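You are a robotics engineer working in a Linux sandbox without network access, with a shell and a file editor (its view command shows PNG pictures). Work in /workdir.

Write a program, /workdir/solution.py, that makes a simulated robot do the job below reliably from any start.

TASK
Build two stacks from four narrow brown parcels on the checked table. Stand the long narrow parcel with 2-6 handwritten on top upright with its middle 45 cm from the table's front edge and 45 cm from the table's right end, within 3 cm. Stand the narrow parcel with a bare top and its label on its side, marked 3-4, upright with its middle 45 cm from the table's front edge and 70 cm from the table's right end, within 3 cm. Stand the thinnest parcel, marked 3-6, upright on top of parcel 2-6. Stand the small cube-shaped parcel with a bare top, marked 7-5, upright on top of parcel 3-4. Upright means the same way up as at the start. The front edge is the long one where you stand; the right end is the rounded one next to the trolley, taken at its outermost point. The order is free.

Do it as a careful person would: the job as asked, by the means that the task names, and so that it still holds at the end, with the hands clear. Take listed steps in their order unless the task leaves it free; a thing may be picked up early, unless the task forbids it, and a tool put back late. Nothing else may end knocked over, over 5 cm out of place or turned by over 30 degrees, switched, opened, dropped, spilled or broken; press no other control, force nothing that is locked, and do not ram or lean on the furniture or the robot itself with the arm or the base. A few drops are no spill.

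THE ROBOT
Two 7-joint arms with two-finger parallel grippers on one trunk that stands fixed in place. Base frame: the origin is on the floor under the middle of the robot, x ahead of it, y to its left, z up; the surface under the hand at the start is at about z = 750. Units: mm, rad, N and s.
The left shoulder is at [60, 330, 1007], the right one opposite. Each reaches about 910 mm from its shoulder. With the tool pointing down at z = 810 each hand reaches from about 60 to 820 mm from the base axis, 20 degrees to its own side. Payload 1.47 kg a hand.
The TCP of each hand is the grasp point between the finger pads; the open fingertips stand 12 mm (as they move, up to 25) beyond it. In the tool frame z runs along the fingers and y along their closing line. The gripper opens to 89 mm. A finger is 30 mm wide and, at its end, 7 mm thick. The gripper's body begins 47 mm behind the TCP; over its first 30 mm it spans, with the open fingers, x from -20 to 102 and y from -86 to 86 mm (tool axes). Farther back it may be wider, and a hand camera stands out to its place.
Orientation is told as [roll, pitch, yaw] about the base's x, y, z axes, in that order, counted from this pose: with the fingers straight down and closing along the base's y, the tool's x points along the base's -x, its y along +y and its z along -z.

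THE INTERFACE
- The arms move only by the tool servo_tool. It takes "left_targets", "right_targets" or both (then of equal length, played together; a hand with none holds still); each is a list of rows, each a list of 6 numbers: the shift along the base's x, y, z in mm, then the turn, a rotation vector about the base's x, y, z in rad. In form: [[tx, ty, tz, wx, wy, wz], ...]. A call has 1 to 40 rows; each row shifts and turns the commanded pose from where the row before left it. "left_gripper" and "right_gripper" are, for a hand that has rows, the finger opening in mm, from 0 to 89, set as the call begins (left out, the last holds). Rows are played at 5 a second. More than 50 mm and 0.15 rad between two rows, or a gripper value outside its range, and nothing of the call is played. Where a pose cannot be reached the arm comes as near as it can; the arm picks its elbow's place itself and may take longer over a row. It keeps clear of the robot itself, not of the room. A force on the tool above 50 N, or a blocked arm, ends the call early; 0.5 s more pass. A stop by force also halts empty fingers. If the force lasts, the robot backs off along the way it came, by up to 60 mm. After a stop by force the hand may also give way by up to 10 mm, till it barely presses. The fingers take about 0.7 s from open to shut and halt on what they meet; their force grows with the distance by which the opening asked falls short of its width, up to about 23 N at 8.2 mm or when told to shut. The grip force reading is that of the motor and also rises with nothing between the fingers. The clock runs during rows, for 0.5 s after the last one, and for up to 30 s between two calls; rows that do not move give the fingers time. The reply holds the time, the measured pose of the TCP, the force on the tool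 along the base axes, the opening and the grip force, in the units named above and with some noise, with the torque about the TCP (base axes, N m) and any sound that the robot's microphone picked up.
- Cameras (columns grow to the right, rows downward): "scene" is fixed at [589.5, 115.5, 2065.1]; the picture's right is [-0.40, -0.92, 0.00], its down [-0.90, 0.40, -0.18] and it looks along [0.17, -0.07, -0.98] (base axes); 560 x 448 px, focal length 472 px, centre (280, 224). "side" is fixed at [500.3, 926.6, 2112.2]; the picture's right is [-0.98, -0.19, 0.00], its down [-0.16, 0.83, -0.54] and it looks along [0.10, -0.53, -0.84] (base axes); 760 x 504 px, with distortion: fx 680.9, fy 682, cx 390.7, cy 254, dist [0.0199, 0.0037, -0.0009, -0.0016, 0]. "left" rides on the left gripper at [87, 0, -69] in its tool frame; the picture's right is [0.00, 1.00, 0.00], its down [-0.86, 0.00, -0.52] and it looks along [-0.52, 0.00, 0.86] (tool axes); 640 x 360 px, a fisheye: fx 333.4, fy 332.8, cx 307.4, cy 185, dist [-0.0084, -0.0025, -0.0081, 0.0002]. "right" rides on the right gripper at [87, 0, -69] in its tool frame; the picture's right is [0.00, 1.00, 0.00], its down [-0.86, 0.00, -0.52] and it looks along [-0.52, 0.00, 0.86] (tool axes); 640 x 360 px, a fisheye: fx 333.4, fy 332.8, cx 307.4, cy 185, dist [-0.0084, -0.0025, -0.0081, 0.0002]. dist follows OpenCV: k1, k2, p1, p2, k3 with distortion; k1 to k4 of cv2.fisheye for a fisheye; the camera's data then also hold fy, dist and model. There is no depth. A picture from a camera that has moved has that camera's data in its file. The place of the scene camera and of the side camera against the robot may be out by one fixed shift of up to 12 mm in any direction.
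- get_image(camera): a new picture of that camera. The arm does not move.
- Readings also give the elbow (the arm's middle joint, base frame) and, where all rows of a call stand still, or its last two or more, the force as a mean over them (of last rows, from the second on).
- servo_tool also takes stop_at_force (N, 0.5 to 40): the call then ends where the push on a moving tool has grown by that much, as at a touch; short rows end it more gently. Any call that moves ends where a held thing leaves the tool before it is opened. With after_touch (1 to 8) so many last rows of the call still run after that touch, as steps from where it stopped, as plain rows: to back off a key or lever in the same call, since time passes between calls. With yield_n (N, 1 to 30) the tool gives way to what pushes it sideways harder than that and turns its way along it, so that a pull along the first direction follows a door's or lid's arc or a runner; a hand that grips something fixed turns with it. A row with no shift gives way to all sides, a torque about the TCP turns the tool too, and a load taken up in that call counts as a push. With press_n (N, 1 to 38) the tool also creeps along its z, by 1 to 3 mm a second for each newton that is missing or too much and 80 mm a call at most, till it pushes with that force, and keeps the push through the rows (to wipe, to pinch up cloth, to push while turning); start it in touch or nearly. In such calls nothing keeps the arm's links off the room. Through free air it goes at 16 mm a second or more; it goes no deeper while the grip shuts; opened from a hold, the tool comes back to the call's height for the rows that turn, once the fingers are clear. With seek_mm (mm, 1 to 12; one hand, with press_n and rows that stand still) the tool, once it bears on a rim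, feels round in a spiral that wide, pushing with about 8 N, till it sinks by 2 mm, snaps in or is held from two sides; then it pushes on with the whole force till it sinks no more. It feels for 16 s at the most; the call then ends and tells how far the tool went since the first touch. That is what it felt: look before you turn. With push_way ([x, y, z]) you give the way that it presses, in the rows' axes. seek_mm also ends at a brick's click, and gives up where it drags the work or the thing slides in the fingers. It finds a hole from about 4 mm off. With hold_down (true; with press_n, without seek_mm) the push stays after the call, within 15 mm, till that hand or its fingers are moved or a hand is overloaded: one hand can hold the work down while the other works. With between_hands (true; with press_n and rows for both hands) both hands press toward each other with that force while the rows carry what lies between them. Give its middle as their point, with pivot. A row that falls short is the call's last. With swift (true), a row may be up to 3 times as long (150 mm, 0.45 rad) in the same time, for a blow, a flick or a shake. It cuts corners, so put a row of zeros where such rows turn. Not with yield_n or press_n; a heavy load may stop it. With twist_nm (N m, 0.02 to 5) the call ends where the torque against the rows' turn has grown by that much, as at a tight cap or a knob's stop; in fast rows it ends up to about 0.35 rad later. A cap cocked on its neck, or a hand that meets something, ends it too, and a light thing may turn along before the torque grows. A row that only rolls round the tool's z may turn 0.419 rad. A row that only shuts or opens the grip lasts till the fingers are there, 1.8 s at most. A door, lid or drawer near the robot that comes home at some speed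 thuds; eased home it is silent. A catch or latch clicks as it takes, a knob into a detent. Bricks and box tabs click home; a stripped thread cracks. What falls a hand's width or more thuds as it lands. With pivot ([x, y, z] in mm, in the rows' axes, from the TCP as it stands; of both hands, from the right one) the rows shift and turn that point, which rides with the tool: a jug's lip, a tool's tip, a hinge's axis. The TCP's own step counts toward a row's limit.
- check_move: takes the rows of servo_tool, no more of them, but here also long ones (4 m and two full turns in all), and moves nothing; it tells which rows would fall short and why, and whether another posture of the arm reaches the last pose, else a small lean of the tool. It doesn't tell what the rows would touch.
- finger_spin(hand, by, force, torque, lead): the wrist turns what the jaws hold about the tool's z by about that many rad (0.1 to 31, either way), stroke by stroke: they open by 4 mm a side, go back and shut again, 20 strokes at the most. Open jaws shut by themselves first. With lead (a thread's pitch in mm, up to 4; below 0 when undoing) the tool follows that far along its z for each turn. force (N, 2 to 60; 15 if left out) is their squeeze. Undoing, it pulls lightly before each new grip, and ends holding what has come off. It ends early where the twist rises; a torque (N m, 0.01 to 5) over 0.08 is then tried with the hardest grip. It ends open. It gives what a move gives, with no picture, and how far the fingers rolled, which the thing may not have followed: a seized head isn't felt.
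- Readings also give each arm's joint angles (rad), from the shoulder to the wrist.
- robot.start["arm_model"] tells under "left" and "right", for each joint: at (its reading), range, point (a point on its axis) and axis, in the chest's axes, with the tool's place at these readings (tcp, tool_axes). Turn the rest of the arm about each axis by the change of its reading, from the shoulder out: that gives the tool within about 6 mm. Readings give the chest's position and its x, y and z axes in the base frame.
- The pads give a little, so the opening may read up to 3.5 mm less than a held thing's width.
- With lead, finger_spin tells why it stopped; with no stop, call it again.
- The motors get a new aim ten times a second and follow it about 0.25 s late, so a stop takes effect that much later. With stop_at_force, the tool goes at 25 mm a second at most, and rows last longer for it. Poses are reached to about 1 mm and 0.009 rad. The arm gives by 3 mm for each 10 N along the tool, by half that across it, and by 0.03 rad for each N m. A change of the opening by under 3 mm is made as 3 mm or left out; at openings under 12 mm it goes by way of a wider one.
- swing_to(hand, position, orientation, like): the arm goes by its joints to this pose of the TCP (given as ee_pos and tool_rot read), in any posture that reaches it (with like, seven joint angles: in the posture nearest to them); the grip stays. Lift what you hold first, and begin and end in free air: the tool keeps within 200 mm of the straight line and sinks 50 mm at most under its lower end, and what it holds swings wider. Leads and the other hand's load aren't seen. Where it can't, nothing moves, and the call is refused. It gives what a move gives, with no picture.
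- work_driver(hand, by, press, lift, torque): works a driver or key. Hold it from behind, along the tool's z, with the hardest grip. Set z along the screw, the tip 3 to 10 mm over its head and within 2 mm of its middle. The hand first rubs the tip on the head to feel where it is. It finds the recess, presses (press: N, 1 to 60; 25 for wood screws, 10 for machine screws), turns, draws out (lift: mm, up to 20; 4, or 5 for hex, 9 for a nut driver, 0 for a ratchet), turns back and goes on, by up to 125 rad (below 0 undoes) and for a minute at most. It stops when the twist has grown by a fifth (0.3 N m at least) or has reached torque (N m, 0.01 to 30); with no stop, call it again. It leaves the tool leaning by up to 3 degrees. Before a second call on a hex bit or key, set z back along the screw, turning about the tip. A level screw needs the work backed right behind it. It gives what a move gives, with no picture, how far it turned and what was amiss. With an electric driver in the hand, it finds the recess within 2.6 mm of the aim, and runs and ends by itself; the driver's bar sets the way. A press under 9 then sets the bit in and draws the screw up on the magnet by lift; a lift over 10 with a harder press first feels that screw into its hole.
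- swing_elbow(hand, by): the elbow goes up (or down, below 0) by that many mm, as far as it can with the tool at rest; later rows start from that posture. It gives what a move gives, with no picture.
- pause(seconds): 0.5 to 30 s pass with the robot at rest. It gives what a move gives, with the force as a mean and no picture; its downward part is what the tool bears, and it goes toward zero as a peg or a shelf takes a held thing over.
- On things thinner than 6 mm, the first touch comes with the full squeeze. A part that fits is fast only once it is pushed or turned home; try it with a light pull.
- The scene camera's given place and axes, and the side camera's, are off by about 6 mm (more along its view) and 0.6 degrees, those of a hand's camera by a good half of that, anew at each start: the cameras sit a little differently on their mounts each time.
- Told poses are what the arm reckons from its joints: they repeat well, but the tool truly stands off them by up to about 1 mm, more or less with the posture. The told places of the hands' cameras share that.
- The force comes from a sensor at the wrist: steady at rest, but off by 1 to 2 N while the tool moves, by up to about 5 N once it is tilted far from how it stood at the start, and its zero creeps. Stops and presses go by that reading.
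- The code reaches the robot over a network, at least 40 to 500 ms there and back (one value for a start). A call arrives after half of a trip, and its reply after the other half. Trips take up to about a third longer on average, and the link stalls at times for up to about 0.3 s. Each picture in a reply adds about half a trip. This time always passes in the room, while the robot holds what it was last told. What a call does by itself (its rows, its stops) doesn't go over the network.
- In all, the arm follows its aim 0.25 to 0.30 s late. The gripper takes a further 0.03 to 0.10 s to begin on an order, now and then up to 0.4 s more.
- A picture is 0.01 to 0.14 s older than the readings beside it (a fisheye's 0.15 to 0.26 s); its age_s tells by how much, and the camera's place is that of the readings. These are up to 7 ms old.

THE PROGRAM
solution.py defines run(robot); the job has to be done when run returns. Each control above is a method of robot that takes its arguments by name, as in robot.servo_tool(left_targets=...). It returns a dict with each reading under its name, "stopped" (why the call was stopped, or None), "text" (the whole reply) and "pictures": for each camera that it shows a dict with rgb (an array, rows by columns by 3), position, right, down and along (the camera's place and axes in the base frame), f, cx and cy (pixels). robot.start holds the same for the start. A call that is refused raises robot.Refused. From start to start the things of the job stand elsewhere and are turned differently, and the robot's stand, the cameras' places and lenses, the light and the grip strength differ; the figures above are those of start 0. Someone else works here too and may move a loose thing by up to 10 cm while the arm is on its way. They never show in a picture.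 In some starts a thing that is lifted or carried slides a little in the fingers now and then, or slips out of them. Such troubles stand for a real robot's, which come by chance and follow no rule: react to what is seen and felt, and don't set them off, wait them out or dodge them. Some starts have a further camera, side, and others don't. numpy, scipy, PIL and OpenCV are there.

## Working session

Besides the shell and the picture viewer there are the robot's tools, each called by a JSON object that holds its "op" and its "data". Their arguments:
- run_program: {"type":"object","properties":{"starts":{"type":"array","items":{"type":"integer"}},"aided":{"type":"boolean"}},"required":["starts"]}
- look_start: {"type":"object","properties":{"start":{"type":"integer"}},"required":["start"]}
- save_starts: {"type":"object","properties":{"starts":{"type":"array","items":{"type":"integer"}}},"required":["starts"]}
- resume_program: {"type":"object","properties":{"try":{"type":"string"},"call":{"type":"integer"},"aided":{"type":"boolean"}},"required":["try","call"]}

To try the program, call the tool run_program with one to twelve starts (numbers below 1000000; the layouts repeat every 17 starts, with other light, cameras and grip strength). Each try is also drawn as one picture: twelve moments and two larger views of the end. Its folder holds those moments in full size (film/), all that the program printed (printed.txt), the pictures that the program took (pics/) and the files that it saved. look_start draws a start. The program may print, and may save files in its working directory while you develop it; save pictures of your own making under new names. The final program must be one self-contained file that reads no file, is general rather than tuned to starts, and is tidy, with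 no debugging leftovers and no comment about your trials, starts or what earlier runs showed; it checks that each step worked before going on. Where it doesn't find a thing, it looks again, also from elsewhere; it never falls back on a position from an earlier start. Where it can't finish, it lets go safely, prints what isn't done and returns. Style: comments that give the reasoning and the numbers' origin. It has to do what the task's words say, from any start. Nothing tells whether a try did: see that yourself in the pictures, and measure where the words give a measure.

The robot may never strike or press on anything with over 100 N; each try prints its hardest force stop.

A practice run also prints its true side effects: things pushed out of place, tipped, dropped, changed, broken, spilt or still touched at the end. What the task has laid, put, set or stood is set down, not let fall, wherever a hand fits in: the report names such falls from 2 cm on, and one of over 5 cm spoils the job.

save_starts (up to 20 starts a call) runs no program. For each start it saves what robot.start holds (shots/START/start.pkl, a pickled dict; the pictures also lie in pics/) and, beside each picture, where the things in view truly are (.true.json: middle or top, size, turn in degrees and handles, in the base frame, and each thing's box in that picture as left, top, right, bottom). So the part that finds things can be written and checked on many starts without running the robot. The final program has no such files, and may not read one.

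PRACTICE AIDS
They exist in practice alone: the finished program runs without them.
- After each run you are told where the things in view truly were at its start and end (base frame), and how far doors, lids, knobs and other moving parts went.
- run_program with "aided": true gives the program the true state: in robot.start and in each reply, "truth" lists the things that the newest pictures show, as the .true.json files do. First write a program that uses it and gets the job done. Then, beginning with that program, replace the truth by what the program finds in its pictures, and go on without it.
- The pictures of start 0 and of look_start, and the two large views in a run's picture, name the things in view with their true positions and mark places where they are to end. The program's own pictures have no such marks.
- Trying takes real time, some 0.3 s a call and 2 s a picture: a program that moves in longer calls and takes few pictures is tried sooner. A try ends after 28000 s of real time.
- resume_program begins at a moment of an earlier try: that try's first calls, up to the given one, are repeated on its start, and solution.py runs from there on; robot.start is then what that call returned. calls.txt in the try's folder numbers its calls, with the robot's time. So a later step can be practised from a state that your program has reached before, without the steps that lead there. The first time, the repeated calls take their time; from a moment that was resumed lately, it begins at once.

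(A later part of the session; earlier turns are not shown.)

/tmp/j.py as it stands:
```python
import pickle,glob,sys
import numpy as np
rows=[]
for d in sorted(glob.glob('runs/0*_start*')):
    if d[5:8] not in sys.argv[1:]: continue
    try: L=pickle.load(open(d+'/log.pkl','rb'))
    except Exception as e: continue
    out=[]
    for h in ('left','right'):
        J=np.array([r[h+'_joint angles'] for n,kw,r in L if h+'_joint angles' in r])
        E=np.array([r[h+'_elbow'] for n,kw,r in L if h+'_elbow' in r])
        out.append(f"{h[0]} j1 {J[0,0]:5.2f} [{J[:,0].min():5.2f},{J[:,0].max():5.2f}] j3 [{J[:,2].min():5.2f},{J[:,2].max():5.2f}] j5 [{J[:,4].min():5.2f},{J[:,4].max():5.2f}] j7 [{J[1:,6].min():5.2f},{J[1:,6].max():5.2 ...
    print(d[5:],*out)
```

```bash
cd /workdir && cut -c1-220 runs/018_start251/debug.txt | grep -v '^  #' 
```

```text
  SWING right 169.6 [0.316, -0.112, 0.003, 1.752, -0.119, 1.169, 0.347] None
SURVEY cpu5.1 corner [ 333.2 -497.8] 0.0015 clutter 2452 {'left': [1.0, 2.9, 5.6, 3.0, -9.0, 3.0], 'right': [1.9, 1.2, 2.8, 0.0, 0.0, -1.0]}
    2-6 (761.4,-46.5,750.0,-0.9 f1.26 h120) true [760.0, -47.0] z750.0 yaw-90.0 tilt0
    3-4 (761.4,205.0,750.0,-0.6 f1.37 h120) true [761.0, 203.0] z750.0 yaw-90.0 tilt0
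    3-6 (797.6,-105.9,750.0,2.2 f1.44 h120) true [796.0, -109.0] z750.0 yaw-178.0 tilt0
    7-5 (540.7,393.7,750.0,60.0 f1.25 h90) true [541.0, 391.0] z750.0 yaw-32.0 tilt0
PLAN cpu7.8 ('7-5', 'left', 'lean20 d32 o89.0 a0', [[[541, 394, 956]], [[761, 205, 956]]])
LOOK 7-5 (541.3,392.0,750.0,57.2 f1.24 h90) true [541.0, 391.0] z750.0 yaw-32.0 tilt0
LOOK 7-5 (541.3,392.0,750.0,57.2 f1.29 h90) true [541.0, 391.0] z750.0 yaw-32.0 tilt0
GRIPPED 7-5 (541.6,391.8,748.4,57.2 f1.05 h90) true [541.0, 392.0] z750.0 yaw-33.0 tilt0
LABEL 7-5 True (541.6,391.8,748.4,57.2 f1.05 h90) true [541.0, 392.0] z775.0 yaw-32.0 tilt0
LABEL 7-5 True (541.6,391.8,748.4,57.2 f1.05 h90) true [540.0, 394.0] z894.0 yaw-29.0 tilt0
LOOK 7-5 (760.6,205.8,870.0,-0.6 f1.33 h90) true [761.0, 205.0] z870.0 yaw-90.0 tilt0
PLAN cpu5.5 ('2-6', 'right', 'lean20 d32 o89.0 a-52', [[[711, 14, 842]]])
LOOK 2-6 (760.9,-47.4,750.0,0.2 f1.40 h120) true [760.0, -47.0] z750.0 yaw-90.0 tilt0
GRIPPED 2-6 (760.9,-43.0,739.5,1.4 f1.39 h120) true [760.0, -47.0] z750.0 yaw-90.0 tilt0
LABEL 2-6 True (760.9,-43.0,739.5,1.4 f1.39 h120) true [759.0, -47.0] z751.0 yaw-90.0 tilt0
LOOK 2-6 (761.4,13.5,750.0,-0.9 f1.54 h120) true [761.0, 14.0] z750.0 yaw-91.0 tilt0
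PLAN cpu0.0 ('3-6', 'right', 'lean20 d32 o89.0 a0', [[[753, -197, 866]]])
LOOK 3-6 (797.7,-108.9,750.0,2.2 f1.45 h120) true [796.0, -109.0] z750.0 yaw-178.0 tilt0
LOOK 3-6 (797.3,-108.9,750.0,2.2 f1.44 h120) true [796.0, -109.0] z750.0 yaw-178.0 tilt0
GRIPPED 3-6 (797.3,-109.8,748.4,3.0 f1.00 h120) true [796.0, -109.0] z750.0 yaw-178.0 tilt0
LABEL 3-6 True (797.3,-109.8,748.4,3.0 f1.00 h120) true [796.0, -109.0] z778.0 yaw-178.0 tilt0
LOOK 3-6 (754.0,-197.6,750.0,0.1 f1.42 h120) true [753.0, -197.0] z750.0 yaw-180.0 tilt0
PLAN cpu0.0 ('2-6', 'right', 'lean22 d31 o89.0 a0', [[[761, -47, 867]]])
LOOK 2-6 (761.0,13.5,750.0,-0.5 f1.64 h120) true [761.0, 14.0] z750.0 yaw-91.0 tilt0
GRIPPED 2-6 (761.0,13.5,747.0,-0.9 f1.38 h120) true [761.0, 14.0] z750.0 yaw-91.0 tilt0
LABEL 2-6 True (761.0,13.5,747.0,-0.9 f1.38 h120) true [761.0, 13.0] z777.0 yaw-91.0 tilt0
LOOK 2-6 (761.4,-46.7,750.0,-0.2 f1.58 h120) true [761.0, -46.0] z750.0 yaw-90.0 tilt0
PLAN cpu0.0 ('3-6', 'right', 'lean20 d32 o89.0 a0', [[[761, -197, 866]], [[761, -197, 986]], [[761, -47, 986]]])
LOOK 3-6 (753.7,-197.2,750.0,0.1 f1.38 h120) true [753.0, -197.0] z750.0 yaw-180.0 tilt0
GRIPPED 3-6 (753.7,-197.9,748.4,-0.3 f1.46 h120) true [753.0, -198.0] z750.0 yaw-180.0 tilt0
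LABEL 3-6 True (753.7,-197.9,748.4,-0.3 f1.46 h120) true [753.0, -199.0] z778.0 yaw-180.0 tilt0
LABEL 3-6 True (753.7,-197.9,748.4,-0.3 f1.46 h120) true [760.0, -198.0] z777.0 yaw-180.0 tilt0
LABEL 3-6 True (753.7,-197.9,748.4,-0.3 f1.46 h120) true [760.0, -198.0] z898.0 yaw-180.0 tilt0
LOOK 2-6 (761.1,-49.0,750.0,-0.2 f1.38 h120) true [761.0, -46.0] z750.0 yaw-90.0 tilt0
LOOK 3-6 (761.4,-47.6,870.0,-0.2 f1.46 h120) true [761.0, -48.0] z870.0 yaw-180.0 tilt0
PLAN cpu0.0 None
  SWING left 321.9 [0.209, -0.113, 0.101, 1.754, -0.106, 1.169, 0.335] None
SURVEY cpu5.3 corner [ 333.2 -497.8] 0.0015 clutter 2475 {'left': [1.0, 2.9, 5.6, 3.0, -9.0, 3.0], 'right': [1.9, 1.2, 2.8, 0.0, 0.0, -1.0]}
    2-6 (761.4,-46.7,750.0,-0.2 f1.58 h120) true [761.0, -46.0] z750.0 yaw-90.0 tilt0
    3-4 (761.4,205.0,750.0,-0.6 f1.37 h120) true [761.0, 203.0] z750.0 yaw-90.0 tilt0
    3-6 (761.4,-47.6,870.0,-0.2 f1.46 h120) true [761.0, -48.0] z870.0 yaw-180.0 tilt0
    7-5 (760.6,205.8,870.0,-0.6 f1.33 h90) true [761.0, 205.0] z870.0 yaw-90.0 tilt0
PLAN cpu0.0 None
```

View /workdir/runs/018_start251/film.png

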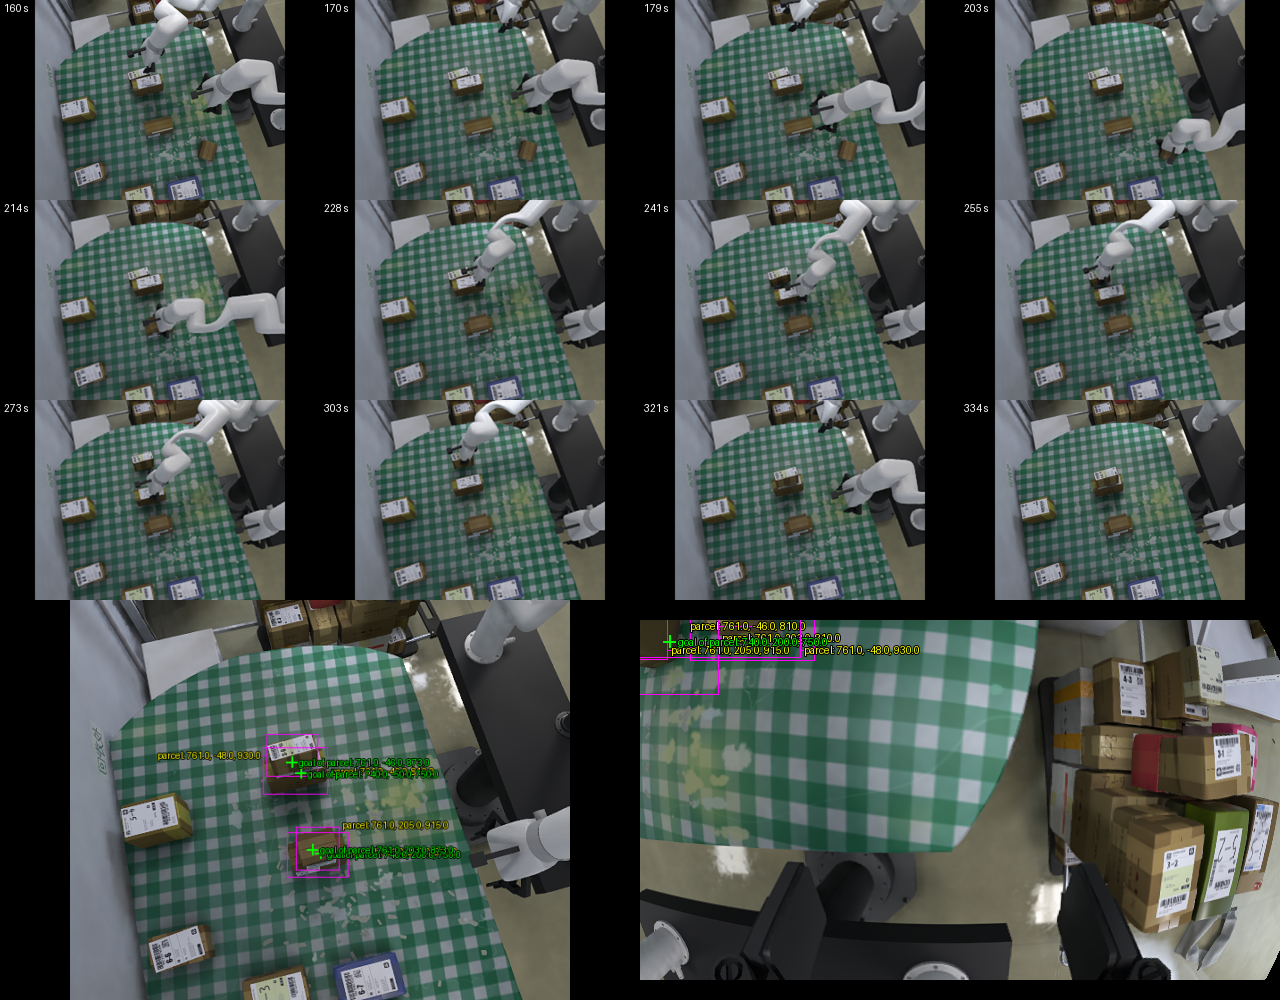

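{"op": "run_program", "data": {"starts": [225,228,248,251,252,253,254,255,256,257,258,259], "aided": true}}

```text
start 225: the program ran to its end; ended at 155 s after 81 calls; force stops 0; side effects: none; picture: runs/019_start225/film.png
truly, at the start (base frame, mm): parcel middle [612.0, -37.0, 810.0], turned -90.0 degrees; sorting table top [1010.0, 60.0, 750.0], turned -90.0 degrees; parcel middle [641.0, 132.0, 810.0], turned -90.0 degrees; parcel middle [622.0, -184.0, 810.0], turned 36.0 degrees; parcel middle [590.0, 406.0, 795.0], turned 69.0 degrees
truly, at the end (base frame, mm): parcel middle [859.0, -99.0, 810.0], turned -90.0 degrees; sorting table top [1010.0, 60.0, 750.0], turned -90.0 degrees; parcel middle [860.0, 152.0, 810.0], turned -90.0 degrees; parcel middle [860.0, -100.0, 930.0], turned 0.0 degrees; parcel middle [860.0, 152.0, 915.0], turned 90.0 degrees
truly, parts that move: scanner trigger slides from 0 (shut) to 5 (open) mm: -0 at the start, -0 to -0 on the way, -0 at the end
Both stacks stand in place.

start 228: the program ran to its end; ended at 136 s after 80 calls; force stops 0; side effects: none; picture: runs/019_start228/film.png
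truly, at the start (base frame, mm): parcel middle [612.0, -24.0, 810.0], turned -90.0 degrees; sorting table top [960.0, 60.0, 750.0], turned -90.0 degrees; parcel middle [590.0, 141.0, 810.0], turned -90.0 degrees; parcel middle [568.0, -244.0, 810.0], turned -60.0 degrees; parcel middle [579.0, 423.0, 795.0], turned 32.0 degrees
truly, at the end (base frame, mm): parcel middle [809.0, -98.0, 810.0], turned -90.0 degrees; sorting table top [960.0, 60.0, 750.0], turned -90.0 degrees; parcel middle [810.0, 155.0, 810.0], turned -90.0 degrees; parcel middle [807.0, -101.0, 930.0], turned 0.0 degrees; parcel middle [814.0, 154.0, 915.0], turned 89.0 degrees
truly, parts that move: scanner trigger slides from 0 (shut) to 5 (open) mm: -0 at the start, -0 to -0 on the way, -0 at the end
Both stacks stand in place.

start 248: the program ran to its end; ended at 132 s after 80 calls; force stops 0; side effects: none; picture: runs/019_start248/film.png
truly, at the start (base frame, mm): parcel middle [604.0, -33.0, 810.0], turned -90.0 degrees; sorting table top [1010.0, 60.0, 750.0], turned -90.0 degrees; parcel middle [620.0, 182.0, 810.0], turned -90.0 degrees; parcel middle [610.0, -209.0, 810.0], turned 178.0 degrees; parcel middle [569.0, 349.0, 795.0], turned 44.0 degrees
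truly, at the end (base frame, mm): parcel middle [860.0, -95.0, 810.0], turned -90.0 degrees; sorting table top [1010.0, 60.0, 750.0], turned -90.0 degrees; parcel middle [861.0, 154.0, 810.0], turned -90.0 degrees; parcel middle [860.0, -96.0, 930.0], turned 180.0 degrees; parcel middle [862.0, 155.0, 915.0], turned 90.0 degrees
truly, parts that move: scanner trigger slides from 0 (shut) to 5 (open) mm: -0 at the start, -0 to -0 on the way, -0 at the end
Both stacks stand in place.

start 251: the program ran to its end; ended at 178 s after 100 calls; force stops 0; side effects: none; picture: runs/019_start251/film.png
truly, at the start (base frame, mm): parcel middle [503.0, -104.0, 810.0], turned -90.0 degrees; sorting table top [910.0, 110.0, 750.0], turned -90.0 degrees; parcel middle [485.0, 181.0, 810.0], turned -90.0 degrees; parcel middle [536.0, -254.0, 810.0], turned -95.0 degrees; parcel middle [541.0, 391.0, 795.0], turned -32.0 degrees
truly, at the end (base frame, mm): parcel middle [760.0, -48.0, 810.0], turned -90.0 degrees; sorting table top [910.0, 110.0, 750.0], turned -90.0 degrees; parcel middle [761.0, 201.0, 810.0], turned -90.0 degrees; parcel middle [759.0, -48.0, 930.0], turned -180.0 degrees; parcel middle [763.0, 201.0, 915.0], turned -91.0 degrees
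truly, parts that move: scanner trigger slides from 0 (shut) to 5 (open) mm: -0 at the start, -0 to -0 on the way, -0 at the end
Looking again: parcel 2-6 isn't where it was expected
Both stacks stand in place.

start 252: the program ran to its end; ended at 161 s after 90 calls; force stops 0; side effects: none; picture: runs/019_start252/film.png
truly, at the start (base frame, mm): parcel middle [564.0, -79.0, 810.0], turned -90.0 degrees; sorting table top [960.0, 60.0, 750.0], turned -90.0 degrees; parcel middle [542.0, 194.0, 810.0], turned -90.0 degrees; parcel middle [593.0, -309.0, 810.0], turned -22.0 degrees; parcel middle [544.0, 379.0, 795.0], turned -142.0 degrees
truly, at the end (base frame, mm): parcel middle [807.0, -97.0, 810.0], turned -90.0 degrees; sorting table top [960.0, 60.0, 750.0], turned -90.0 degrees; parcel middle [809.0, 153.0, 810.0], turned -90.0 degrees; parcel middle [809.0, -97.0, 930.0], turned 0.0 degrees; parcel middle [808.0, 152.0, 915.0], turned -90.0 degrees
truly, parts that move: scanner trigger slides from 0 (shut) to 5 (open) mm: -0 at the start, -0 to -0 on the way, -0 at the end
Looking again: parcel 2-6 isn't where it was expected
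Both stacks stand in place.

start 253: the program ran to its end; ended at 186 s after 125 calls; force stops 0; side effects: none; picture: runs/019_start253/film.png
truly, at the start (base frame, mm): parcel middle [555.0, -52.0, 810.0], turned -90.0 degrees; sorting table top [910.0, 110.0, 750.0], turned -90.0 degrees; parcel middle [542.0, 200.0, 810.0], turned -90.0 degrees; parcel middle [539.0, -204.0, 810.0], turned 12.0 degrees; parcel middle [509.0, 404.0, 795.0], turned -2.0 degrees
truly, at the end (base frame, mm): parcel middle [759.0, -47.0, 810.0], turned -90.0 degrees; sorting table top [910.0, 110.0, 750.0], turned -90.0 degrees; parcel middle [760.0, 203.0, 810.0], turned -90.0 degrees; parcel middle [759.0, -48.0, 930.0], turned 0.0 degrees; parcel middle [760.0, 202.0, 915.0], turned -90.0 degrees
truly, parts that move: scanner trigger slides from 0 (shut) to 5 (open) mm: -0 at the start, -0 to -0 on the way, -0 at the end
Looking again: parcel 3-4 isn't where it was expected
Parcel 7-5 has slid in the fingers; setting it down for a new grip
Looking again: parcel 7-5 isn't where it was expected
Both stacks stand in place.

start 254: the program ran to its end; ended at 126 s after 82 calls; force stops 0; side effects: none; picture: runs/019_start254/film.png
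truly, at the start (base frame, mm): parcel middle [560.0, -65.0, 810.0], turned -90.0 degrees; sorting table top [960.0, 10.0, 750.0], turned -90.0 degrees; parcel middle [597.0, 140.0, 810.0], turned -90.0 degrees; parcel middle [573.0, -245.0, 810.0], turned 56.0 degrees; parcel middle [608.0, 298.0, 795.0], turned -20.0 degrees
truly, at the end (base frame, mm): parcel middle [809.0, -146.0, 810.0], turned -90.0 degrees; sorting table top [960.0, 10.0, 750.0], turned -90.0 degrees; parcel middle [811.0, 104.0, 810.0], turned -90.0 degrees; parcel middle [809.0, -148.0, 930.0], turned 0.0 degrees; parcel middle [811.0, 104.0, 915.0], turned -90.0 degrees
truly, parts that move: scanner trigger slides from 0 (shut) to 5 (open) mm: -0 at the start, -0 to -0 on the way, -0 at the end
Both stacks stand in place.

start 255: the program ran to its end; ended at 157 s after 80 calls; force stops 0; side effects: none; picture: runs/019_start255/film.png
truly, at the start (base frame, mm): parcel middle [584.0, -19.0, 810.0], turned -90.0 degrees; sorting table top [960.0, 60.0, 750.0], turned -90.0 degrees; parcel middle [565.0, 239.0, 810.0], turned -90.0 degrees; parcel middle [568.0, -224.0, 810.0], turned -43.0 degrees; parcel middle [599.0, 379.0, 795.0], turned -33.0 degrees
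truly, at the end (base frame, mm): parcel middle [809.0, -95.0, 810.0], turned -90.0 degrees; sorting table top [960.0, 60.0, 750.0], turned -90.0 degrees; parcel middle [810.0, 153.0, 810.0], turned -90.0 degrees; parcel middle [812.0, -97.0, 930.0], turned 0.0 degrees; parcel middle [810.0, 153.0, 915.0], turned -90.0 degrees
truly, parts that move: scanner trigger slides from 0 (shut) to 5 (open) mm: -0 at the start, -0 to -0 on the way, -0 at the end
Both stacks stand in place.

start 256: the program ran to its end; ended at 123 s after 80 calls; force stops 0; side effects: none; picture: runs/019_start256/film.png
truly, at the start (base frame, mm): parcel middle [496.0, -4.0, 810.0], turned -90.0 degrees; sorting table top [910.0, 60.0, 750.0], turned -90.0 degrees; parcel middle [544.0, 192.0, 810.0], turned -90.0 degrees; parcel middle [530.0, -287.0, 810.0], turned 180.0 degrees; parcel middle [485.0, 365.0, 795.0], turned -106.0 degrees
truly, at the end (base frame, mm): parcel middle [759.0, -95.0, 810.0], turned -90.0 degrees; sorting table top [910.0, 60.0, 750.0], turned -90.0 degrees; parcel middle [759.0, 153.0, 810.0], turned -90.0 degrees; parcel middle [760.0, -95.0, 930.0], turned 180.0 degrees; parcel middle [761.0, 152.0, 915.0], turned -91.0 degrees
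truly, parts that move: scanner trigger slides from 0 (shut) to 5 (open) mm: -0 at the start, -0 to -0 on the way, -0 at the end
Both stacks stand in place.

start 257: the program ran to its end; ended at 146 s after 78 calls; force stops 0; side effects: none; picture: runs/019_start257/film.png
truly, at the start (base frame, mm): parcel middle [527.0, -69.0, 810.0], turned -90.0 degrees; sorting table top [910.0, 60.0, 750.0], turned -90.0 degrees; parcel middle [506.0, 214.0, 810.0], turned -90.0 degrees; parcel middle [512.0, -201.0, 810.0], turned 171.0 degrees; parcel middle [496.0, 370.0, 795.0], turned 131.0 degrees
truly, at the end (base frame, mm): parcel middle [759.0, -95.0, 810.0], turned -91.0 degrees; sorting table top [910.0, 60.0, 750.0], turned -90.0 degrees; parcel middle [761.0, 154.0, 810.0], turned -91.0 degrees; parcel middle [761.0, -97.0, 930.0], turned 179.0 degrees; parcel middle [764.0, 153.0, 915.0], turned 89.0 degrees
truly, parts that move: scanner trigger slides from 0 (shut) to 5 (open) mm: -0 at the start, -0 to -0 on the way, -0 at the end
Both stacks stand in place.

start 258: the program ran to its end; ended at 159 s after 80 calls; force stops 0; side effects: none; picture: runs/019_start258/film.png
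truly, at the start (base frame, mm): parcel middle [612.0, -127.0, 810.0], turned -90.0 degrees; sorting table top [960.0, 10.0, 750.0], turned -90.0 degrees; parcel middle [539.0, 135.0, 810.0], turned -90.0 degrees; parcel middle [584.0, -287.0, 810.0], turned -24.0 degrees; parcel middle [597.0, 269.0, 795.0], turned 174.0 degrees
truly, at the end (base frame, mm): parcel middle [809.0, -145.0, 810.0], turned -90.0 degrees; sorting table top [960.0, 10.0, 750.0], turned -90.0 degrees; parcel middle [809.0, 104.0, 810.0], turned -90.0 degrees; parcel middle [808.0, -146.0, 930.0], turned 0.0 degrees; parcel middle [807.0, 102.0, 915.0], turned -91.0 degrees
truly, parts that move: scanner trigger slides from 0 (shut) to 5 (open) mm: -0 at the start, -0 to -0 on the way, -0 at the end
Both stacks stand in place.

start 259: the program ran to its end; ended at 243 s after 136 calls; force stops 0; side effects: none; picture: runs/019_start259/film.png
truly, at the start (base frame, mm): parcel middle [612.0, -37.0, 810.0], turned -90.0 degrees; sorting table top [1010.0, 60.0, 750.0], turned -90.0 degrees; parcel middle [641.0, 132.0, 810.0], turned -90.0 degrees; parcel middle [622.0, -184.0, 810.0], turned 36.0 degrees; parcel middle [590.0, 406.0, 795.0], turned 70.0 degrees
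truly, at the end (base frame, mm): parcel middle [861.0, -97.0, 810.0], turned -90.0 degrees; sorting table top [1010.0, 60.0, 750.0], turned -90.0 degrees; parcel middle [862.0, 153.0, 810.0], turned -90.0 degrees; parcel middle [860.0, -97.0, 930.0], turned 0.0 degrees; parcel middle [862.0, 153.0, 915.0], turned 89.0 degrees
truly, parts that move: scanner trigger slides from 0 (shut) to 5 (open) mm: -0 at the start, -0 to -0 on the way, -0 at the end
Looking again: parcel 3-4 isn't where it was expected
Parcel 3-6 has slid in the fingers; setting it down for a new grip
Parcel 7-5 has slid in the fingers; setting it down for a new grip
Looking again: parcel 7-5 isn't where it was expected
Both stacks stand in place.
```

```bash
cd /workdir && python3 /tmp/j.py 019; cat dev/t22.py; python3 dev/t22.py 019 2>&1 | tail -30; grep -h "CHECK\|SWING" runs/019*/debug.txt | cut -c1-160; grep -v '^  #' runs/019_start259/debug.txt | cut -c1-200 | sed -n 20,75p
```

```text
019_start225 l j1  1.50 [-0.09, 1.50] j3 [-0.86, 0.15] j5 [-0.66, 1.36] j7 [-1.75, 0.93] ez 1083 r j1  1.23 [-0.13, 1.29] j3 [-0.86, 0.19] j5 [-0.99, 1.51] j7 [-1.80, 1.41] ez 1077
019_start228 l j1  1.49 [ 0.01, 1.49] j3 [-0.80, 0.09] j5 [-0.42, 0.78] j7 [-1.88, 0.68] ez 1124 r j1  0.63 [-0.64, 0.63] j3 [-0.16, 0.87] j5 [-0.86, 0.32] j7 [-0.32, 2.00] ez 1095
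019_start248 l j1  1.50 [-0.03, 1.63] j3 [-1.11, 0.11] j5 [-0.63, 1.23] j7 [-1.97, 0.84] ez 1083 r j1  0.99 [-0.40, 0.99] j3 [-0.33, 0.65] j5 [-1.75, 0.21] j7 [-0.24, 1.85] ez 1073
019_start251 l j1  1.19 [-0.41, 1.19] j3 [-0.46, 0.62] j5 [-0.78, 0.04] j7 [-0.09, 1.58] ez 1186 r j1  0.82 [ 0.18, 1.46] j3 [-1.00, 0.06] j5 [-0.69, 0.75] j7 [-1.95, 0.94] ez 1142
019_start252 l j1  1.17 [ 0.02, 1.20] j3 [-0.80, 0.11] j5 [-0.36, 0.79] j7 [-1.73, 0.60] ez 1122 r j1  0.99 [-0.21, 0.99] j3 [-0.34, 0.44] j5 [-0.86, 0.10] j7 [-0.14, 1.20] ez 1096
019_start253 l j1  1.21 [-0.81, 1.21] j3 [-0.48, 0.99] j5 [-0.73, 0.14] j7 [-0.13, 2.02] ez 1171 r j1  0.73 [ 0.10, 0.73] j3 [-0.22, 0.07] j5 [-0.41,-0.01] j7 [ 0.00, 0.89] ez 1140
019_start254 l j1  0.96 [-0.28, 0.96] j3 [-0.32, 0.59] j5 [-0.72,-0.03] j7 [ 0.05, 1.93] ez 1094 r j1  1.07 [ 0.03, 1.07] j3 [-0.60, 0.09] j5 [-0.47, 0.71] j7 [-1.46, 0.86] ez 1119
019_start255 l j1  1.19 [-0.26, 1.19] j3 [-0.44, 0.45] j5 [-0.62,-0.04] j7 [-0.01, 1.46] ez 1122 r j1  0.92 [-0.33, 0.92] j3 [-0.25, 0.57] j5 [-0.86, 0.17] j7 [-0.20, 1.76] ez 1093
019_start256 l j1  1.04 [ 0.16, 1.16] j3 [-0.76, 0.01] j5 [-0.27, 0.76] j7 [-1.03, 0.53] ez 1179 r j1  0.93 [ 0.14, 0.93] j3 [-0.27, 0.05] j5 [-0.46,-0.03] j7 [ 0.03, 1.08] ez 1161
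019_start257 l j1  1.07 [-0.33, 1.07] j3 [-0.39, 0.42] j5 [-0.80,-0.02] j7 [-0.04, 1.36] ez 1178 r j1  0.82 [-0.03, 0.82] j3 [-0.16, 0.25] j5 [-0.54, 0.01] j7 [-0.06, 0.93] ez 1163
019_start258 l j1  0.86 [ 0.08, 2.15] j3 [-2.04, 0.07] j5 [-0.43, 0.87] j7 [-2.22, 0.78] ez 1096 r j1  1.05 [-0.12, 1.05] j3 [-0.37, 0.32] j5 [-0.59, 0.04] j7 [-0.08, 1.04] ez 1123
019_start259 l j1  0.97 [ 0.03, 1.48] j3 [-1.01, 0.07] j5 [-0.48, 1.49] j7 [-1.83, 0.81] ez 1083 r j1  0.76 [-0.03, 2.33] j3 [-2.65, 0.25] j5 [-0.90, 1.56] j7 [-1.80, 1.34] ez 1074
# peak forces and other stops over runs
import sys,re,glob
for f in sorted(sum([glob.glob(f'/workdir/runs/{p}*/debug.txt') for p in sys.argv[1:]],[])):
    m=0;ml=''
    for l in open(f):
        for F in re.findall(r'F\[([^\]]*)\]',l):
            v=sum(float(x)**2 for x in F.split(','))**.5
            if v>m: m,ml=v,l
        if 'CHECK' in l or 'Traceback' in l or ('TROUBLE' in l and not re.search("expected|left the tool",l)): print(f[-24:-10],l[:150].rstrip())
    if m>7: print(f[-24:-10],'maxF %.1f'%m,ml[:110].rstrip())
  SWING left 7.9 [0.314, -0.112, 0.003, 1.756, -0.12, 1.169, 0.349] None
  SWING right 10.1 [0.298, -0.113, 0.021, 1.754, -0.117, 1.171, 0.346] None
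  SWING left 139.7 [0.319, -0.113, -0.002, 1.759, -0.117, 1.157, 0.349] None
  SWING right 142.4 [0.332, -0.119, -0.01, 1.765, -0.129, 1.154, 0.361] None
  SWING left 7.6 [0.323, -0.108, -0.007, 1.745, -0.117, 1.176, 0.34] None
  SWING left 122.2 [0.332, -0.113, -0.014, 1.752, -0.119, 1.168, 0.347] None
  SWING right 124.6 [0.323, -0.108, -0.003, 1.752, -0.12, 1.168, 0.353] None
  SWING left 7.6 [0.323, -0.11, -0.002, 1.751, -0.12, 1.169, 0.349] None
  SWING left 119.5 [0.319, -0.112, -0.007, 1.756, -0.113, 1.166, 0.339] None
  SWING right 121.4 [0.309, -0.113, 0.009, 1.756, -0.117, 1.168, 0.342] None
  SWING left 7.4 [0.342, -0.119, -0.021, 1.766, -0.124, 1.159, 0.353] None
  SWING left 162.4 [0.29, -0.112, 0.024, 1.751, -0.115, 1.171, 0.339] None
  SWING right 165.1 [0.326, -0.112, -0.01, 1.758, -0.119, 1.164, 0.342] None
  SWING left 7.3 [0.312, -0.115, 0.005, 1.754, -0.119, 1.169, 0.346] None
  SWING right 25.8 [0.384, -0.117, -0.061, 1.761, -0.129, 1.164, 0.353] None
  SWING left 145.9 [0.316, -0.113, 0.0, 1.754, -0.112, 1.168, 0.339] None
  SWING right 147.9 [0.295, -0.117, 0.023, 1.763, -0.117, 1.161, 0.344] None
  SWING left 7.1 [0.302, -0.112, 0.012, 1.752, -0.113, 1.169, 0.342] None
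  SWING left 141.1 [0.291, -0.117, 0.024, 1.759, -0.112, 1.168, 0.339] None
  SWING right 7.1 [0.389, -0.113, -0.066, 1.756, -0.129, 1.168, 0.354] None
  SWING left 114.0 [0.302, -0.112, 0.016, 1.758, -0.117, 1.161, 0.344] None
  SWING right 115.6 [0.326, -0.117, -0.005, 1.761, -0.12, 1.161, 0.351] None
  SWING left 7.6 [0.428, -0.113, -0.099, 1.752, -0.134, 1.173, 0.36] None
  SWING left 140.9 [0.19, -0.112, 0.119, 1.752, -0.096, 1.169, 0.33] None
  SWING right 143.4 [0.316, -0.112, 0.002, 1.756, -0.117, 1.164, 0.349] None
  SWING left 111.9 [0.311, -0.119, 0.005, 1.765, -0.117, 1.155, 0.346] None
  SWING left 7.4 [0.401, -0.112, -0.08, 1.751, -0.127, 1.171, 0.347] None
  SWING left 131.6 [0.262, -0.113, 0.052, 1.759, -0.115, 1.161, 0.339] None
  SWING right 133.5 [0.208, -0.115, 0.101, 1.759, -0.099, 1.161, 0.33] None
  SWING right 8.0 [0.433, -0.108, -0.108, 1.747, -0.127, 1.173, 0.351] None
  SWING left 143.3 [0.33, -0.115, -0.012, 1.761, -0.122, 1.162, 0.349] None
  SWING right 145.4 [0.194, -0.112, 0.115, 1.756, -0.101, 1.164, 0.333] None
  SWING right 70.5 [0.227, -0.113, 0.082, 1.758, -0.105, 1.166, 0.337] None
  SWING left 182.6 [0.326, -0.112, -0.009, 1.754, -0.115, 1.169, 0.344] None
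  SWING right 186.5 [0.353, -0.113, -0.035, 1.756, -0.117, 1.164, 0.337] None
    3-6 (622.4,-183.6,750.0,37.1 f1.19 h120) true [622.0, -184.0] z750.0 yaw36.0 tilt0
    7-5 (589.7,405.5,750.0,161.0 f1.02 h90) true [590.0, 406.0] z750.0 yaw70.0 tilt0
PLAN cpu0.0 ('3-4', 'left', 'lean30 d26 o89.0 a0', [[[861, 153, 872]]])
LOOK 3-4 (774.6,152.5,750.0,0.3 f1.35 h120) true [775.0, 153.0] z750.0 yaw-90.0 tilt0
GRIPPED 3-4 (774.6,149.3,750.4,0.6 f1.14 h120) true [776.0, 152.0] z750.0 yaw-90.0 tilt0
LABEL 3-4 True (774.6,149.3,750.4,0.6 f1.14 h120) true [775.0, 152.0] z775.0 yaw-90.0 tilt0
LOOK 3-4 (862.4,152.7,750.0,-0.8 f1.38 h120) true [862.0, 153.0] z750.0 yaw-90.0 tilt0
PLAN cpu0.0 ('3-6', 'right', 'lean40 d18 o89.0 a0', [[[859, -247, 880]], [[859, -247, 1000]], [[860, -97, 1000]]])
LOOK 3-6 (621.8,-183.6,750.0,36.3 f1.21 h120) true [622.0, -184.0] z750.0 yaw36.0 tilt0
GRIPPED 3-6 (621.6,-183.3,748.4,35.7 f1.34 h120) true [622.0, -184.0] z750.0 yaw36.0 tilt0
LABEL 3-6 False (621.6,-183.3,748.4,35.7 f1.34 h120) true [622.0, -184.0] z750.0 yaw37.0 tilt0
INHAND 3-6 slide 27.4 (621.6,-183.3,749.0,35.7 f1.30 h120) true [622.0, -184.0] z750.0 yaw37.0 tilt0
LOOK 3-6 (622.1,-183.4,750.0,36.0 f1.26 h120) true [622.0, -184.0] z750.0 yaw37.0 tilt0
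PLAN cpu0.0 ('3-6', 'right', 'lean40 d18 o89.0 a0', [[[859, -247, 880]], [[859, -247, 1000]], [[860, -97, 1000]]])
LOOK 3-6 (621.8,-183.6,750.0,36.3 f1.19 h120) true [622.0, -184.0] z750.0 yaw37.0 tilt0
GRIPPED 3-6 (621.6,-183.3,748.4,36.0 f1.34 h120) true [622.0, -184.0] z750.0 yaw37.0 tilt0
LABEL 3-6 True (621.6,-183.3,748.4,36.0 f1.34 h120) true [622.0, -184.0] z778.0 yaw37.0 tilt0
LABEL 3-6 True (621.6,-183.3,748.4,36.0 f1.34 h120) true [860.0, -247.0] z778.0 yaw0.0 tilt0
LABEL 3-6 True (621.6,-183.3,748.4,36.0 f1.34 h120) true [860.0, -247.0] z897.0 yaw0.0 tilt0
LOOK 2-6 (860.6,-99.0,750.0,-0.1 f1.40 h120) true [861.0, -97.0] z750.0 yaw-90.0 tilt0
LOOK 3-6 (859.9,-96.9,870.0,-0.8 f1.33 h120) true [860.0, -97.0] z870.0 yaw0.0 tilt0
PLAN cpu0.0 ('7-5', 'left', 'lean35 d22 o89.0 a0', [[[865, 323, 846]], [[865, 323, 966]], [[862, 153, 966]]])
LOOK 7-5 (590.7,406.1,750.0,-20.4 f1.31 h90) true [590.0, 406.0] z750.0 yaw70.0 tilt0
GRIPPED 7-5 (590.9,406.6,743.8,-20.8 f1.02 h90) true [590.0, 406.0] z750.0 yaw70.0 tilt0
LABEL 7-5 True (590.9,406.6,743.8,-20.8 f1.02 h90) true [590.0, 406.0] z777.0 yaw70.0 tilt0
LABEL 7-5 False (590.9,406.6,743.8,-20.8 f1.02 h90) true [811.0, 322.0] z750.0 yaw89.0 tilt0
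INHAND 7-5 slide 3.4 (865.9,323.2,768.4,-1.2 f-1.45 h90) true [811.0, 322.0] z750.0 yaw89.0 tilt0
TROUBLE in look_at parcel 7-5 isn't where it was expected
  SWING left 182.6 [0.326, -0.112, -0.009, 1.754, -0.115, 1.169, 0.344] None
  SWING right 186.5 [0.353, -0.113, -0.035, 1.756, -0.117, 1.164, 0.337] None
SURVEY cpu5.7 corner [ 429.  -544.4] -0.0058 clutter 1823 {'left': [-3.2, -0.2, -4.8, -6.0, 2.0, 1.0], 'right': [-3.5, 0.6, 6.2, -14.0, 2.0, 4.0]}
    2-6 (860.1,-97.4,750.0,-0.3 f1.60 h120) true [861.0, -97.0] z750.0 yaw-90.0 tilt0
    3-4 (862.4,152.7,750.0,-0.8 f1.38 h120) true [862.0, 153.0] z750.0 yaw-90.0 tilt0
    3-6 (859.9,-96.9,870.0,-0.8 f1.33 h120) true [860.0, -97.0] z870.0 yaw0.0 tilt0
    7-5 (812.5,321.5,750.0,-2.8 f1.17 h90) true [811.0, 322.0] z750.0 yaw89.0 tilt0
PLAN cpu0.0 ('7-5', 'left', 'lean35 d22 o89.0 a0', [[[865, 323, 846]], [[865, 323, 966]], [[862, 153, 966]]])
LOOK 7-5 (811.5,322.0,750.0,-0.6 f1.18 h90) true [811.0, 322.0] z750.0 yaw89.0 tilt0
LOOK 7-5 (811.9,322.4,750.0,-0.6 f1.15 h90) true [811.0, 322.0] z750.0 yaw89.0 tilt0
GRIPPED 7-5 (812.0,326.9,750.4,-1.3 f1.08 h90) true [812.0, 323.0] z750.0 yaw89.0 tilt0
LABEL 7-5 True (812.0,326.9,750.4,-1.3 f1.08 h90) true [812.0, 323.0] z777.0 yaw89.0 tilt0
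LABEL 7-5 True (812.0,326.9,750.4,-1.3 f1.08 h90) true [864.0, 323.0] z777.0 yaw89.0 tilt0
LABEL 7-5 True (812.0,326.9,750.4,-1.3 f1.08 h90) true [865.0, 323.0] z897.0 yaw89.0 tilt0
LOOK 3-4 (862.4,153.7,750.0,-0.3 f0.91 h120) true [862.0, 153.0] z750.0 yaw-90.0 tilt0
LOOK 7-5 (861.5,152.4,870.0,-1.2 f1.29 h90) true [862.0, 153.0] z870.0 yaw89.0 tilt0
PLAN cpu0.0 None
SURVEY cpu5.7 corner [ 429.  -544.4] -0.0058 clutter 1074 {'left': [-3.2, -0.2, -4.8, -6.0, 2.0, 1.0], 'right': [-3.5, 0.6, 6.2, -14.0, 2.0, 4.0]}
    2-6 (860.1,-97.4,750.0,-0.3 f1.60 h120) true [861.0, -97.0] z750.0 yaw-90.0 tilt0
    3-4 (862.4,152.7,750.0,-0.8 f1.38 h120) true [862.0, 153.0] z750.0 yaw-90.0 tilt0
    3-6 (859.9,-96.9,870.0,-0.8 f1.33 h120) true [860.0, -97.0] z870.0 yaw0.0 tilt0
    7-5 (861.5,152.4,870.0,-1.2 f1.29 h90) true [862.0, 153.0] z870.0 yaw89.0 tilt0
PLAN cpu0.0 None
```

{"op": "run_program", "data": {"starts": [260,261,262,263,264,265,266,267,268,269,270,271], "aided": true}}

```text
start 260: the program ran to its end; ended at 148 s after 82 calls; force stops 0; side effects: none; picture: runs/020_start260/film.png
truly, at the start (base frame, mm): parcel middle [540.0, 32.0, 810.0], turned -90.0 degrees; sorting table top [960.0, 110.0, 750.0], turned -90.0 degrees; parcel middle [598.0, 229.0, 810.0], turned -90.0 degrees; parcel middle [599.0, -143.0, 810.0], turned -140.0 degrees; parcel middle [566.0, 436.0, 795.0], turned -37.0 degrees
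truly, at the end (base frame, mm): parcel middle [810.0, -45.0, 810.0], turned -90.0 degrees; sorting table top [960.0, 110.0, 750.0], turned -90.0 degrees; parcel middle [811.0, 206.0, 810.0], turned -90.0 degrees; parcel middle [809.0, -45.0, 930.0], turned 180.0 degrees; parcel middle [812.0, 204.0, 915.0], turned -90.0 degrees
truly, parts that move: scanner trigger slides from 0 (shut) to 5 (open) mm: -0 at the start, -0 to -0 on the way, -0 at the end
Both stacks stand in place.

start 261: the program ran to its end; ended at 131 s after 79 calls; force stops 0; side effects: none; picture: runs/020_start261/film.png
truly, at the start (base frame, mm): parcel middle [569.0, -156.0, 810.0], turned -90.0 degrees; sorting table top [960.0, 60.0, 750.0], turned -90.0 degrees; parcel middle [575.0, 163.0, 810.0], turned -90.0 degrees; parcel middle [580.0, -276.0, 810.0], turned 147.0 degrees; parcel middle [526.0, 338.0, 795.0], turned -129.0 degrees
truly, at the end (base frame, mm): parcel middle [809.0, -98.0, 810.0], turned -90.0 degrees; sorting table top [960.0, 60.0, 750.0], turned -90.0 degrees; parcel middle [811.0, 152.0, 810.0], turned -90.0 degrees; parcel middle [809.0, -99.0, 930.0], turned 180.0 degrees; parcel middle [815.0, 153.0, 915.0], turned -91.0 degrees
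truly, parts that move: scanner trigger slides from 0 (shut) to 5 (open) mm: -0 at the start, -0 to -0 on the way, -0 at the end
Both stacks stand in place.

start 262: the program ran to its end; ended at 262 s after 171 calls; force stops 0; side effects: none; picture: runs/020_start262/film.png
truly, at the start (base frame, mm): parcel middle [612.0, -24.0, 810.0], turned -90.0 degrees; sorting table top [960.0, 60.0, 750.0], turned -90.0 degrees; parcel middle [590.0, 141.0, 810.0], turned -90.0 degrees; parcel middle [568.0, -244.0, 810.0], turned -60.0 degrees; parcel middle [579.0, 423.0, 795.0], turned 32.0 degrees
truly, at the end (base frame, mm): parcel middle [809.0, -96.0, 810.0], turned -90.0 degrees; sorting table top [960.0, 60.0, 750.0], turned -90.0 degrees; parcel middle [810.0, 153.0, 810.0], turned -90.0 degrees; parcel middle [810.0, -97.0, 930.0], turned 0.0 degrees; parcel middle [811.0, 154.0, 915.0], turned 90.0 degrees
truly, parts that move: scanner trigger slides from 0 (shut) to 5 (open) mm: -0 at the start, -0 to -0 on the way, -0 at the end
Looking again: parcel 2-6 isn't where it was expected
Looking again: parcel 2-6 isn't where it was expected
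Parcel 3-4 has slid in the fingers; setting it down for a new grip
Parcel 3-6 has slid in the fingers; setting it down for a new grip
Parcel 3-6 has slid in the fingers; setting it down for a new grip
Parcel 7-5 has slid in the fingers; setting it down for a new grip
Looking again: parcel 7-5 isn't where it was expected
Both stacks stand in place.

start 263: the program ran to its end; ended at 179 s after 120 calls; force stops 0; side effects: none; picture: runs/020_start263/film.png
truly, at the start (base frame, mm): parcel middle [610.0, -171.0, 810.0], turned -90.0 degrees; sorting table top [960.0, 10.0, 750.0], turned -90.0 degrees; parcel middle [614.0, 88.0, 810.0], turned -90.0 degrees; parcel middle [598.0, -340.0, 810.0], turned -15.0 degrees; parcel middle [585.0, 339.0, 795.0], turned -179.0 degrees
truly, at the end (base frame, mm): parcel middle [811.0, -146.0, 810.0], turned -91.0 degrees; sorting table top [960.0, 10.0, 750.0], turned -90.0 degrees; parcel middle [810.0, 105.0, 810.0], turned -91.0 degrees; parcel middle [811.0, -146.0, 930.0], turned -1.0 degrees; parcel middle [815.0, 102.0, 915.0], turned 90.0 degrees
truly, parts that move: scanner trigger slides from 0 (shut) to 5 (open) mm: -0 at the start, -0 to -0 on the way, -0 at the end
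Looking again: parcel 2-6 isn't where it was expected
Parcel 2-6 has slid in the fingers; setting it down for a new grip
Looking again: stopped in row 6 (right hand): the held thing left the tool; the commanded pose is now the measured one
Both stacks stand in place.

start 264: the program ran to its end; ended at 219 s after 116 calls; force stops 0; side effects: none; picture: runs/020_start264/film.png
truly, at the start (base frame, mm): parcel middle [580.0, -33.0, 810.0], turned -90.0 degrees; sorting table top [960.0, 10.0, 750.0], turned -90.0 degrees; parcel middle [586.0, 153.0, 810.0], turned -90.0 degrees; parcel middle [564.0, -266.0, 810.0], turned 54.0 degrees; parcel middle [573.0, 374.0, 795.0], turned 90.0 degrees
truly, at the end (base frame, mm): parcel middle [808.0, -147.0, 810.0], turned -91.0 degrees; sorting table top [960.0, 10.0, 750.0], turned -90.0 degrees; parcel middle [810.0, 105.0, 810.0], turned -90.0 degrees; parcel middle [811.0, -146.0, 930.0], turned -1.0 degrees; parcel middle [811.0, 105.0, 915.0], turned 88.0 degrees
truly, parts that move: scanner trigger slides from 0 (shut) to 5 (open) mm: -0 at the start, -0 to -0 on the way, -0 at the end
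Looking again: parcel 2-6 isn't where it was expected
Looking again: parcel 3-4 isn't where it was expected
Both stacks stand in place.

start 265: the program ran to its end; ended at 166 s after 103 calls; force stops 0; side effects: none; picture: runs/020_start265/film.png
truly, at the start (base frame, mm): parcel middle [604.0, -33.0, 810.0], turned -90.0 degrees; sorting table top [1010.0, 60.0, 750.0], turned -90.0 degrees; parcel middle [620.0, 182.0, 810.0], turned -90.0 degrees; parcel middle [610.0, -209.0, 810.0], turned 178.0 degrees; parcel middle [569.0, 349.0, 795.0], turned 44.0 degrees
truly, at the end (base frame, mm): parcel middle [861.0, -96.0, 810.0], turned -90.0 degrees; sorting table top [1010.0, 60.0, 750.0], turned -90.0 degrees; parcel middle [860.0, 152.0, 810.0], turned -90.0 degrees; parcel middle [862.0, -97.0, 930.0], turned -180.0 degrees; parcel middle [861.0, 153.0, 915.0], turned 90.0 degrees
truly, parts that move: scanner trigger slides from 0 (shut) to 5 (open) mm: -0 at the start, -0 to -0 on the way, -0 at the end
Looking again: parcel 3-4 isn't where it was expected
Parcel 3-6 has slid in the fingers; setting it down for a new grip
Both stacks stand in place.

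start 266: the program ran to its end; ended at 182 s after 109 calls; force stops 0; side effects: none; picture: runs/020_start266/film.png
truly, at the start (base frame, mm): parcel middle [609.0, -25.0, 810.0], turned -90.0 degrees; sorting table top [960.0, 10.0, 750.0], turned -90.0 degrees; parcel middle [607.0, 130.0, 810.0], turned -90.0 degrees; parcel middle [589.0, -280.0, 810.0], turned 57.0 degrees; parcel middle [601.0, 374.0, 795.0], turned -60.0 degrees
truly, at the end (base frame, mm): parcel middle [809.0, -145.0, 810.0], turned -91.0 degrees; sorting table top [960.0, 10.0, 750.0], turned -90.0 degrees; parcel middle [810.0, 106.0, 810.0], turned -90.0 degrees; parcel middle [810.0, -145.0, 930.0], turned -1.0 degrees; parcel middle [814.0, 105.0, 915.0], turned -91.0 degrees
truly, parts that move: scanner trigger slides from 0 (shut) to 5 (open) mm: -0 at the start, -0 to -0 on the way, -0 at the end
Parcel 3-6 has slid in the fingers; setting it down for a new grip
Looking again: parcel 3-6 isn't where it was expected
Looking again: parcel 7-5 isn't where it was expected
Both stacks stand in place.

start 267: the program ran to its end; ended at 179 s after 129 calls; force stops 0; side effects: none; picture: runs/020_start267/film.png
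truly, at the start (base frame, mm): parcel middle [559.0, -140.0, 810.0], turned -90.0 degrees; sorting table top [910.0, 60.0, 750.0], turned -90.0 degrees; parcel middle [527.0, 123.0, 810.0], turned -90.0 degrees; parcel middle [548.0, -281.0, 810.0], turned -101.0 degrees; parcel middle [569.0, 344.0, 795.0], turned 46.0 degrees
truly, at the end (base frame, mm): parcel middle [760.0, -98.0, 810.0], turned -90.0 degrees; sorting table top [910.0, 60.0, 750.0], turned -90.0 degrees; parcel middle [760.0, 152.0, 810.0], turned -90.0 degrees; parcel middle [761.0, -99.0, 930.0], turned 180.0 degrees; parcel middle [762.0, 151.0, 915.0], turned 89.0 degrees
truly, parts that move: scanner trigger slides from 0 (shut) to 5 (open) mm: -0 at the start, -0 to -0 on the way, -0 at the end
Looking again: parcel 2-6 isn't where it was expected
Parcel 3-6 has slid in the fingers; setting it down for a new grip
Parcel 3-6 has slid in the fingers; setting it down for a new grip
Parcel 3-6 has slid in the fingers; setting it down for a new grip
Both stacks stand in place.

start 268: the program ran to its end; ended at 221 s after 128 calls; force stops 0; side effects: none; picture: runs/020_start268/film.png
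truly, at the start (base frame, mm): parcel middle [503.0, -104.0, 810.0], turned -90.0 degrees; sorting table top [910.0, 110.0, 750.0], turned -90.0 degrees; parcel middle [485.0, 181.0, 810.0], turned -90.0 degrees; parcel middle [536.0, -254.0, 810.0], turned -95.0 degrees; parcel middle [541.0, 391.0, 795.0], turned -32.0 degrees
truly, at the end (base frame, mm): parcel middle [759.0, -48.0, 810.0], turned -90.0 degrees; sorting table top [910.0, 110.0, 750.0], turned -90.0 degrees; parcel middle [759.0, 203.0, 810.0], turned -90.0 degrees; parcel middle [759.0, -49.0, 930.0], turned 180.0 degrees; parcel middle [760.0, 203.0, 915.0], turned -90.0 degrees
truly, parts that move: scanner trigger slides from 0 (shut) to 5 (open) mm: -0 at the start, -0 to -0 on the way, -0 at the end
Looking again: parcel 2-6 isn't where it was expected
Parcel 7-5 has slid in the fingers; setting it down for a new grip
Looking again: parcel 7-5 isn't where it was expected
Both stacks stand in place.

start 269: the program ran to its end; ended at 127 s after 80 calls; force stops 0; side effects: none; picture: runs/020_start269/film.png
truly, at the start (base frame, mm): parcel middle [564.0, -79.0, 810.0], turned -90.0 degrees; sorting table top [960.0, 60.0, 750.0], turned -90.0 degrees; parcel middle [542.0, 194.0, 810.0], turned -90.0 degrees; parcel middle [593.0, -309.0, 810.0], turned -22.0 degrees; parcel middle [544.0, 379.0, 795.0], turned -142.0 degrees
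truly, at the end (base frame, mm): parcel middle [808.0, -97.0, 810.0], turned -91.0 degrees; sorting table top [960.0, 60.0, 750.0], turned -90.0 degrees; parcel middle [812.0, 152.0, 810.0], turned -91.0 degrees; parcel middle [808.0, -97.0, 930.0], turned -1.0 degrees; parcel middle [813.0, 151.0, 915.0], turned -91.0 degrees
truly, parts that move: scanner trigger slides from 0 (shut) to 5 (open) mm: -0 at the start, -0 to -0 on the way, -0 at the end
Both stacks stand in place.

start 270: the program ran to its end; ended at 151 s after 85 calls; force stops 0; side effects: none; picture: runs/020_start270/film.png
truly, at the start (base frame, mm): parcel middle [555.0, -52.0, 810.0], turned -90.0 degrees; sorting table top [910.0, 110.0, 750.0], turned -90.0 degrees; parcel middle [542.0, 200.0, 810.0], turned -90.0 degrees; parcel middle [539.0, -204.0, 810.0], turned 12.0 degrees; parcel middle [509.0, 404.0, 795.0], turned -2.0 degrees
truly, at the end (base frame, mm): parcel middle [760.0, -48.0, 810.0], turned -91.0 degrees; sorting table top [910.0, 110.0, 750.0], turned -90.0 degrees; parcel middle [762.0, 202.0, 810.0], turned -91.0 degrees; parcel middle [761.0, -48.0, 930.0], turned -1.0 degrees; parcel middle [763.0, 202.0, 915.0], turned -91.0 degrees
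truly, parts that move: scanner trigger slides from 0 (shut) to 5 (open) mm: -0 at the start, -0 to -0 on the way, -0 at the end
Looking again: parcel 2-6 isn't where it was expected
Both stacks stand in place.

start 271: the program ran to its end; ended at 159 s after 89 calls; force stops 0; side effects: none; picture: runs/020_start271/film.png
truly, at the start (base frame, mm): parcel middle [560.0, -65.0, 810.0], turned -90.0 degrees; sorting table top [960.0, 10.0, 750.0], turned -90.0 degrees; parcel middle [597.0, 140.0, 810.0], turned -90.0 degrees; parcel middle [573.0, -245.0, 810.0], turned 56.0 degrees; parcel middle [608.0, 298.0, 795.0], turned -20.0 degrees
truly, at the end (base frame, mm): parcel middle [810.0, -144.0, 810.0], turned -90.0 degrees; sorting table top [960.0, 10.0, 750.0], turned -90.0 degrees; parcel middle [810.0, 105.0, 810.0], turned -90.0 degrees; parcel middle [809.0, -146.0, 930.0], turned 0.0 degrees; parcel middle [813.0, 105.0, 915.0], turned -90.0 degrees
truly, parts that move: scanner trigger slides from 0 (shut) to 5 (open) mm: -0 at the start, -0 to -0 on the way, -0 at the end
Looking again: parcel 3-4 isn't where it was expected
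Both stacks stand in place.
```

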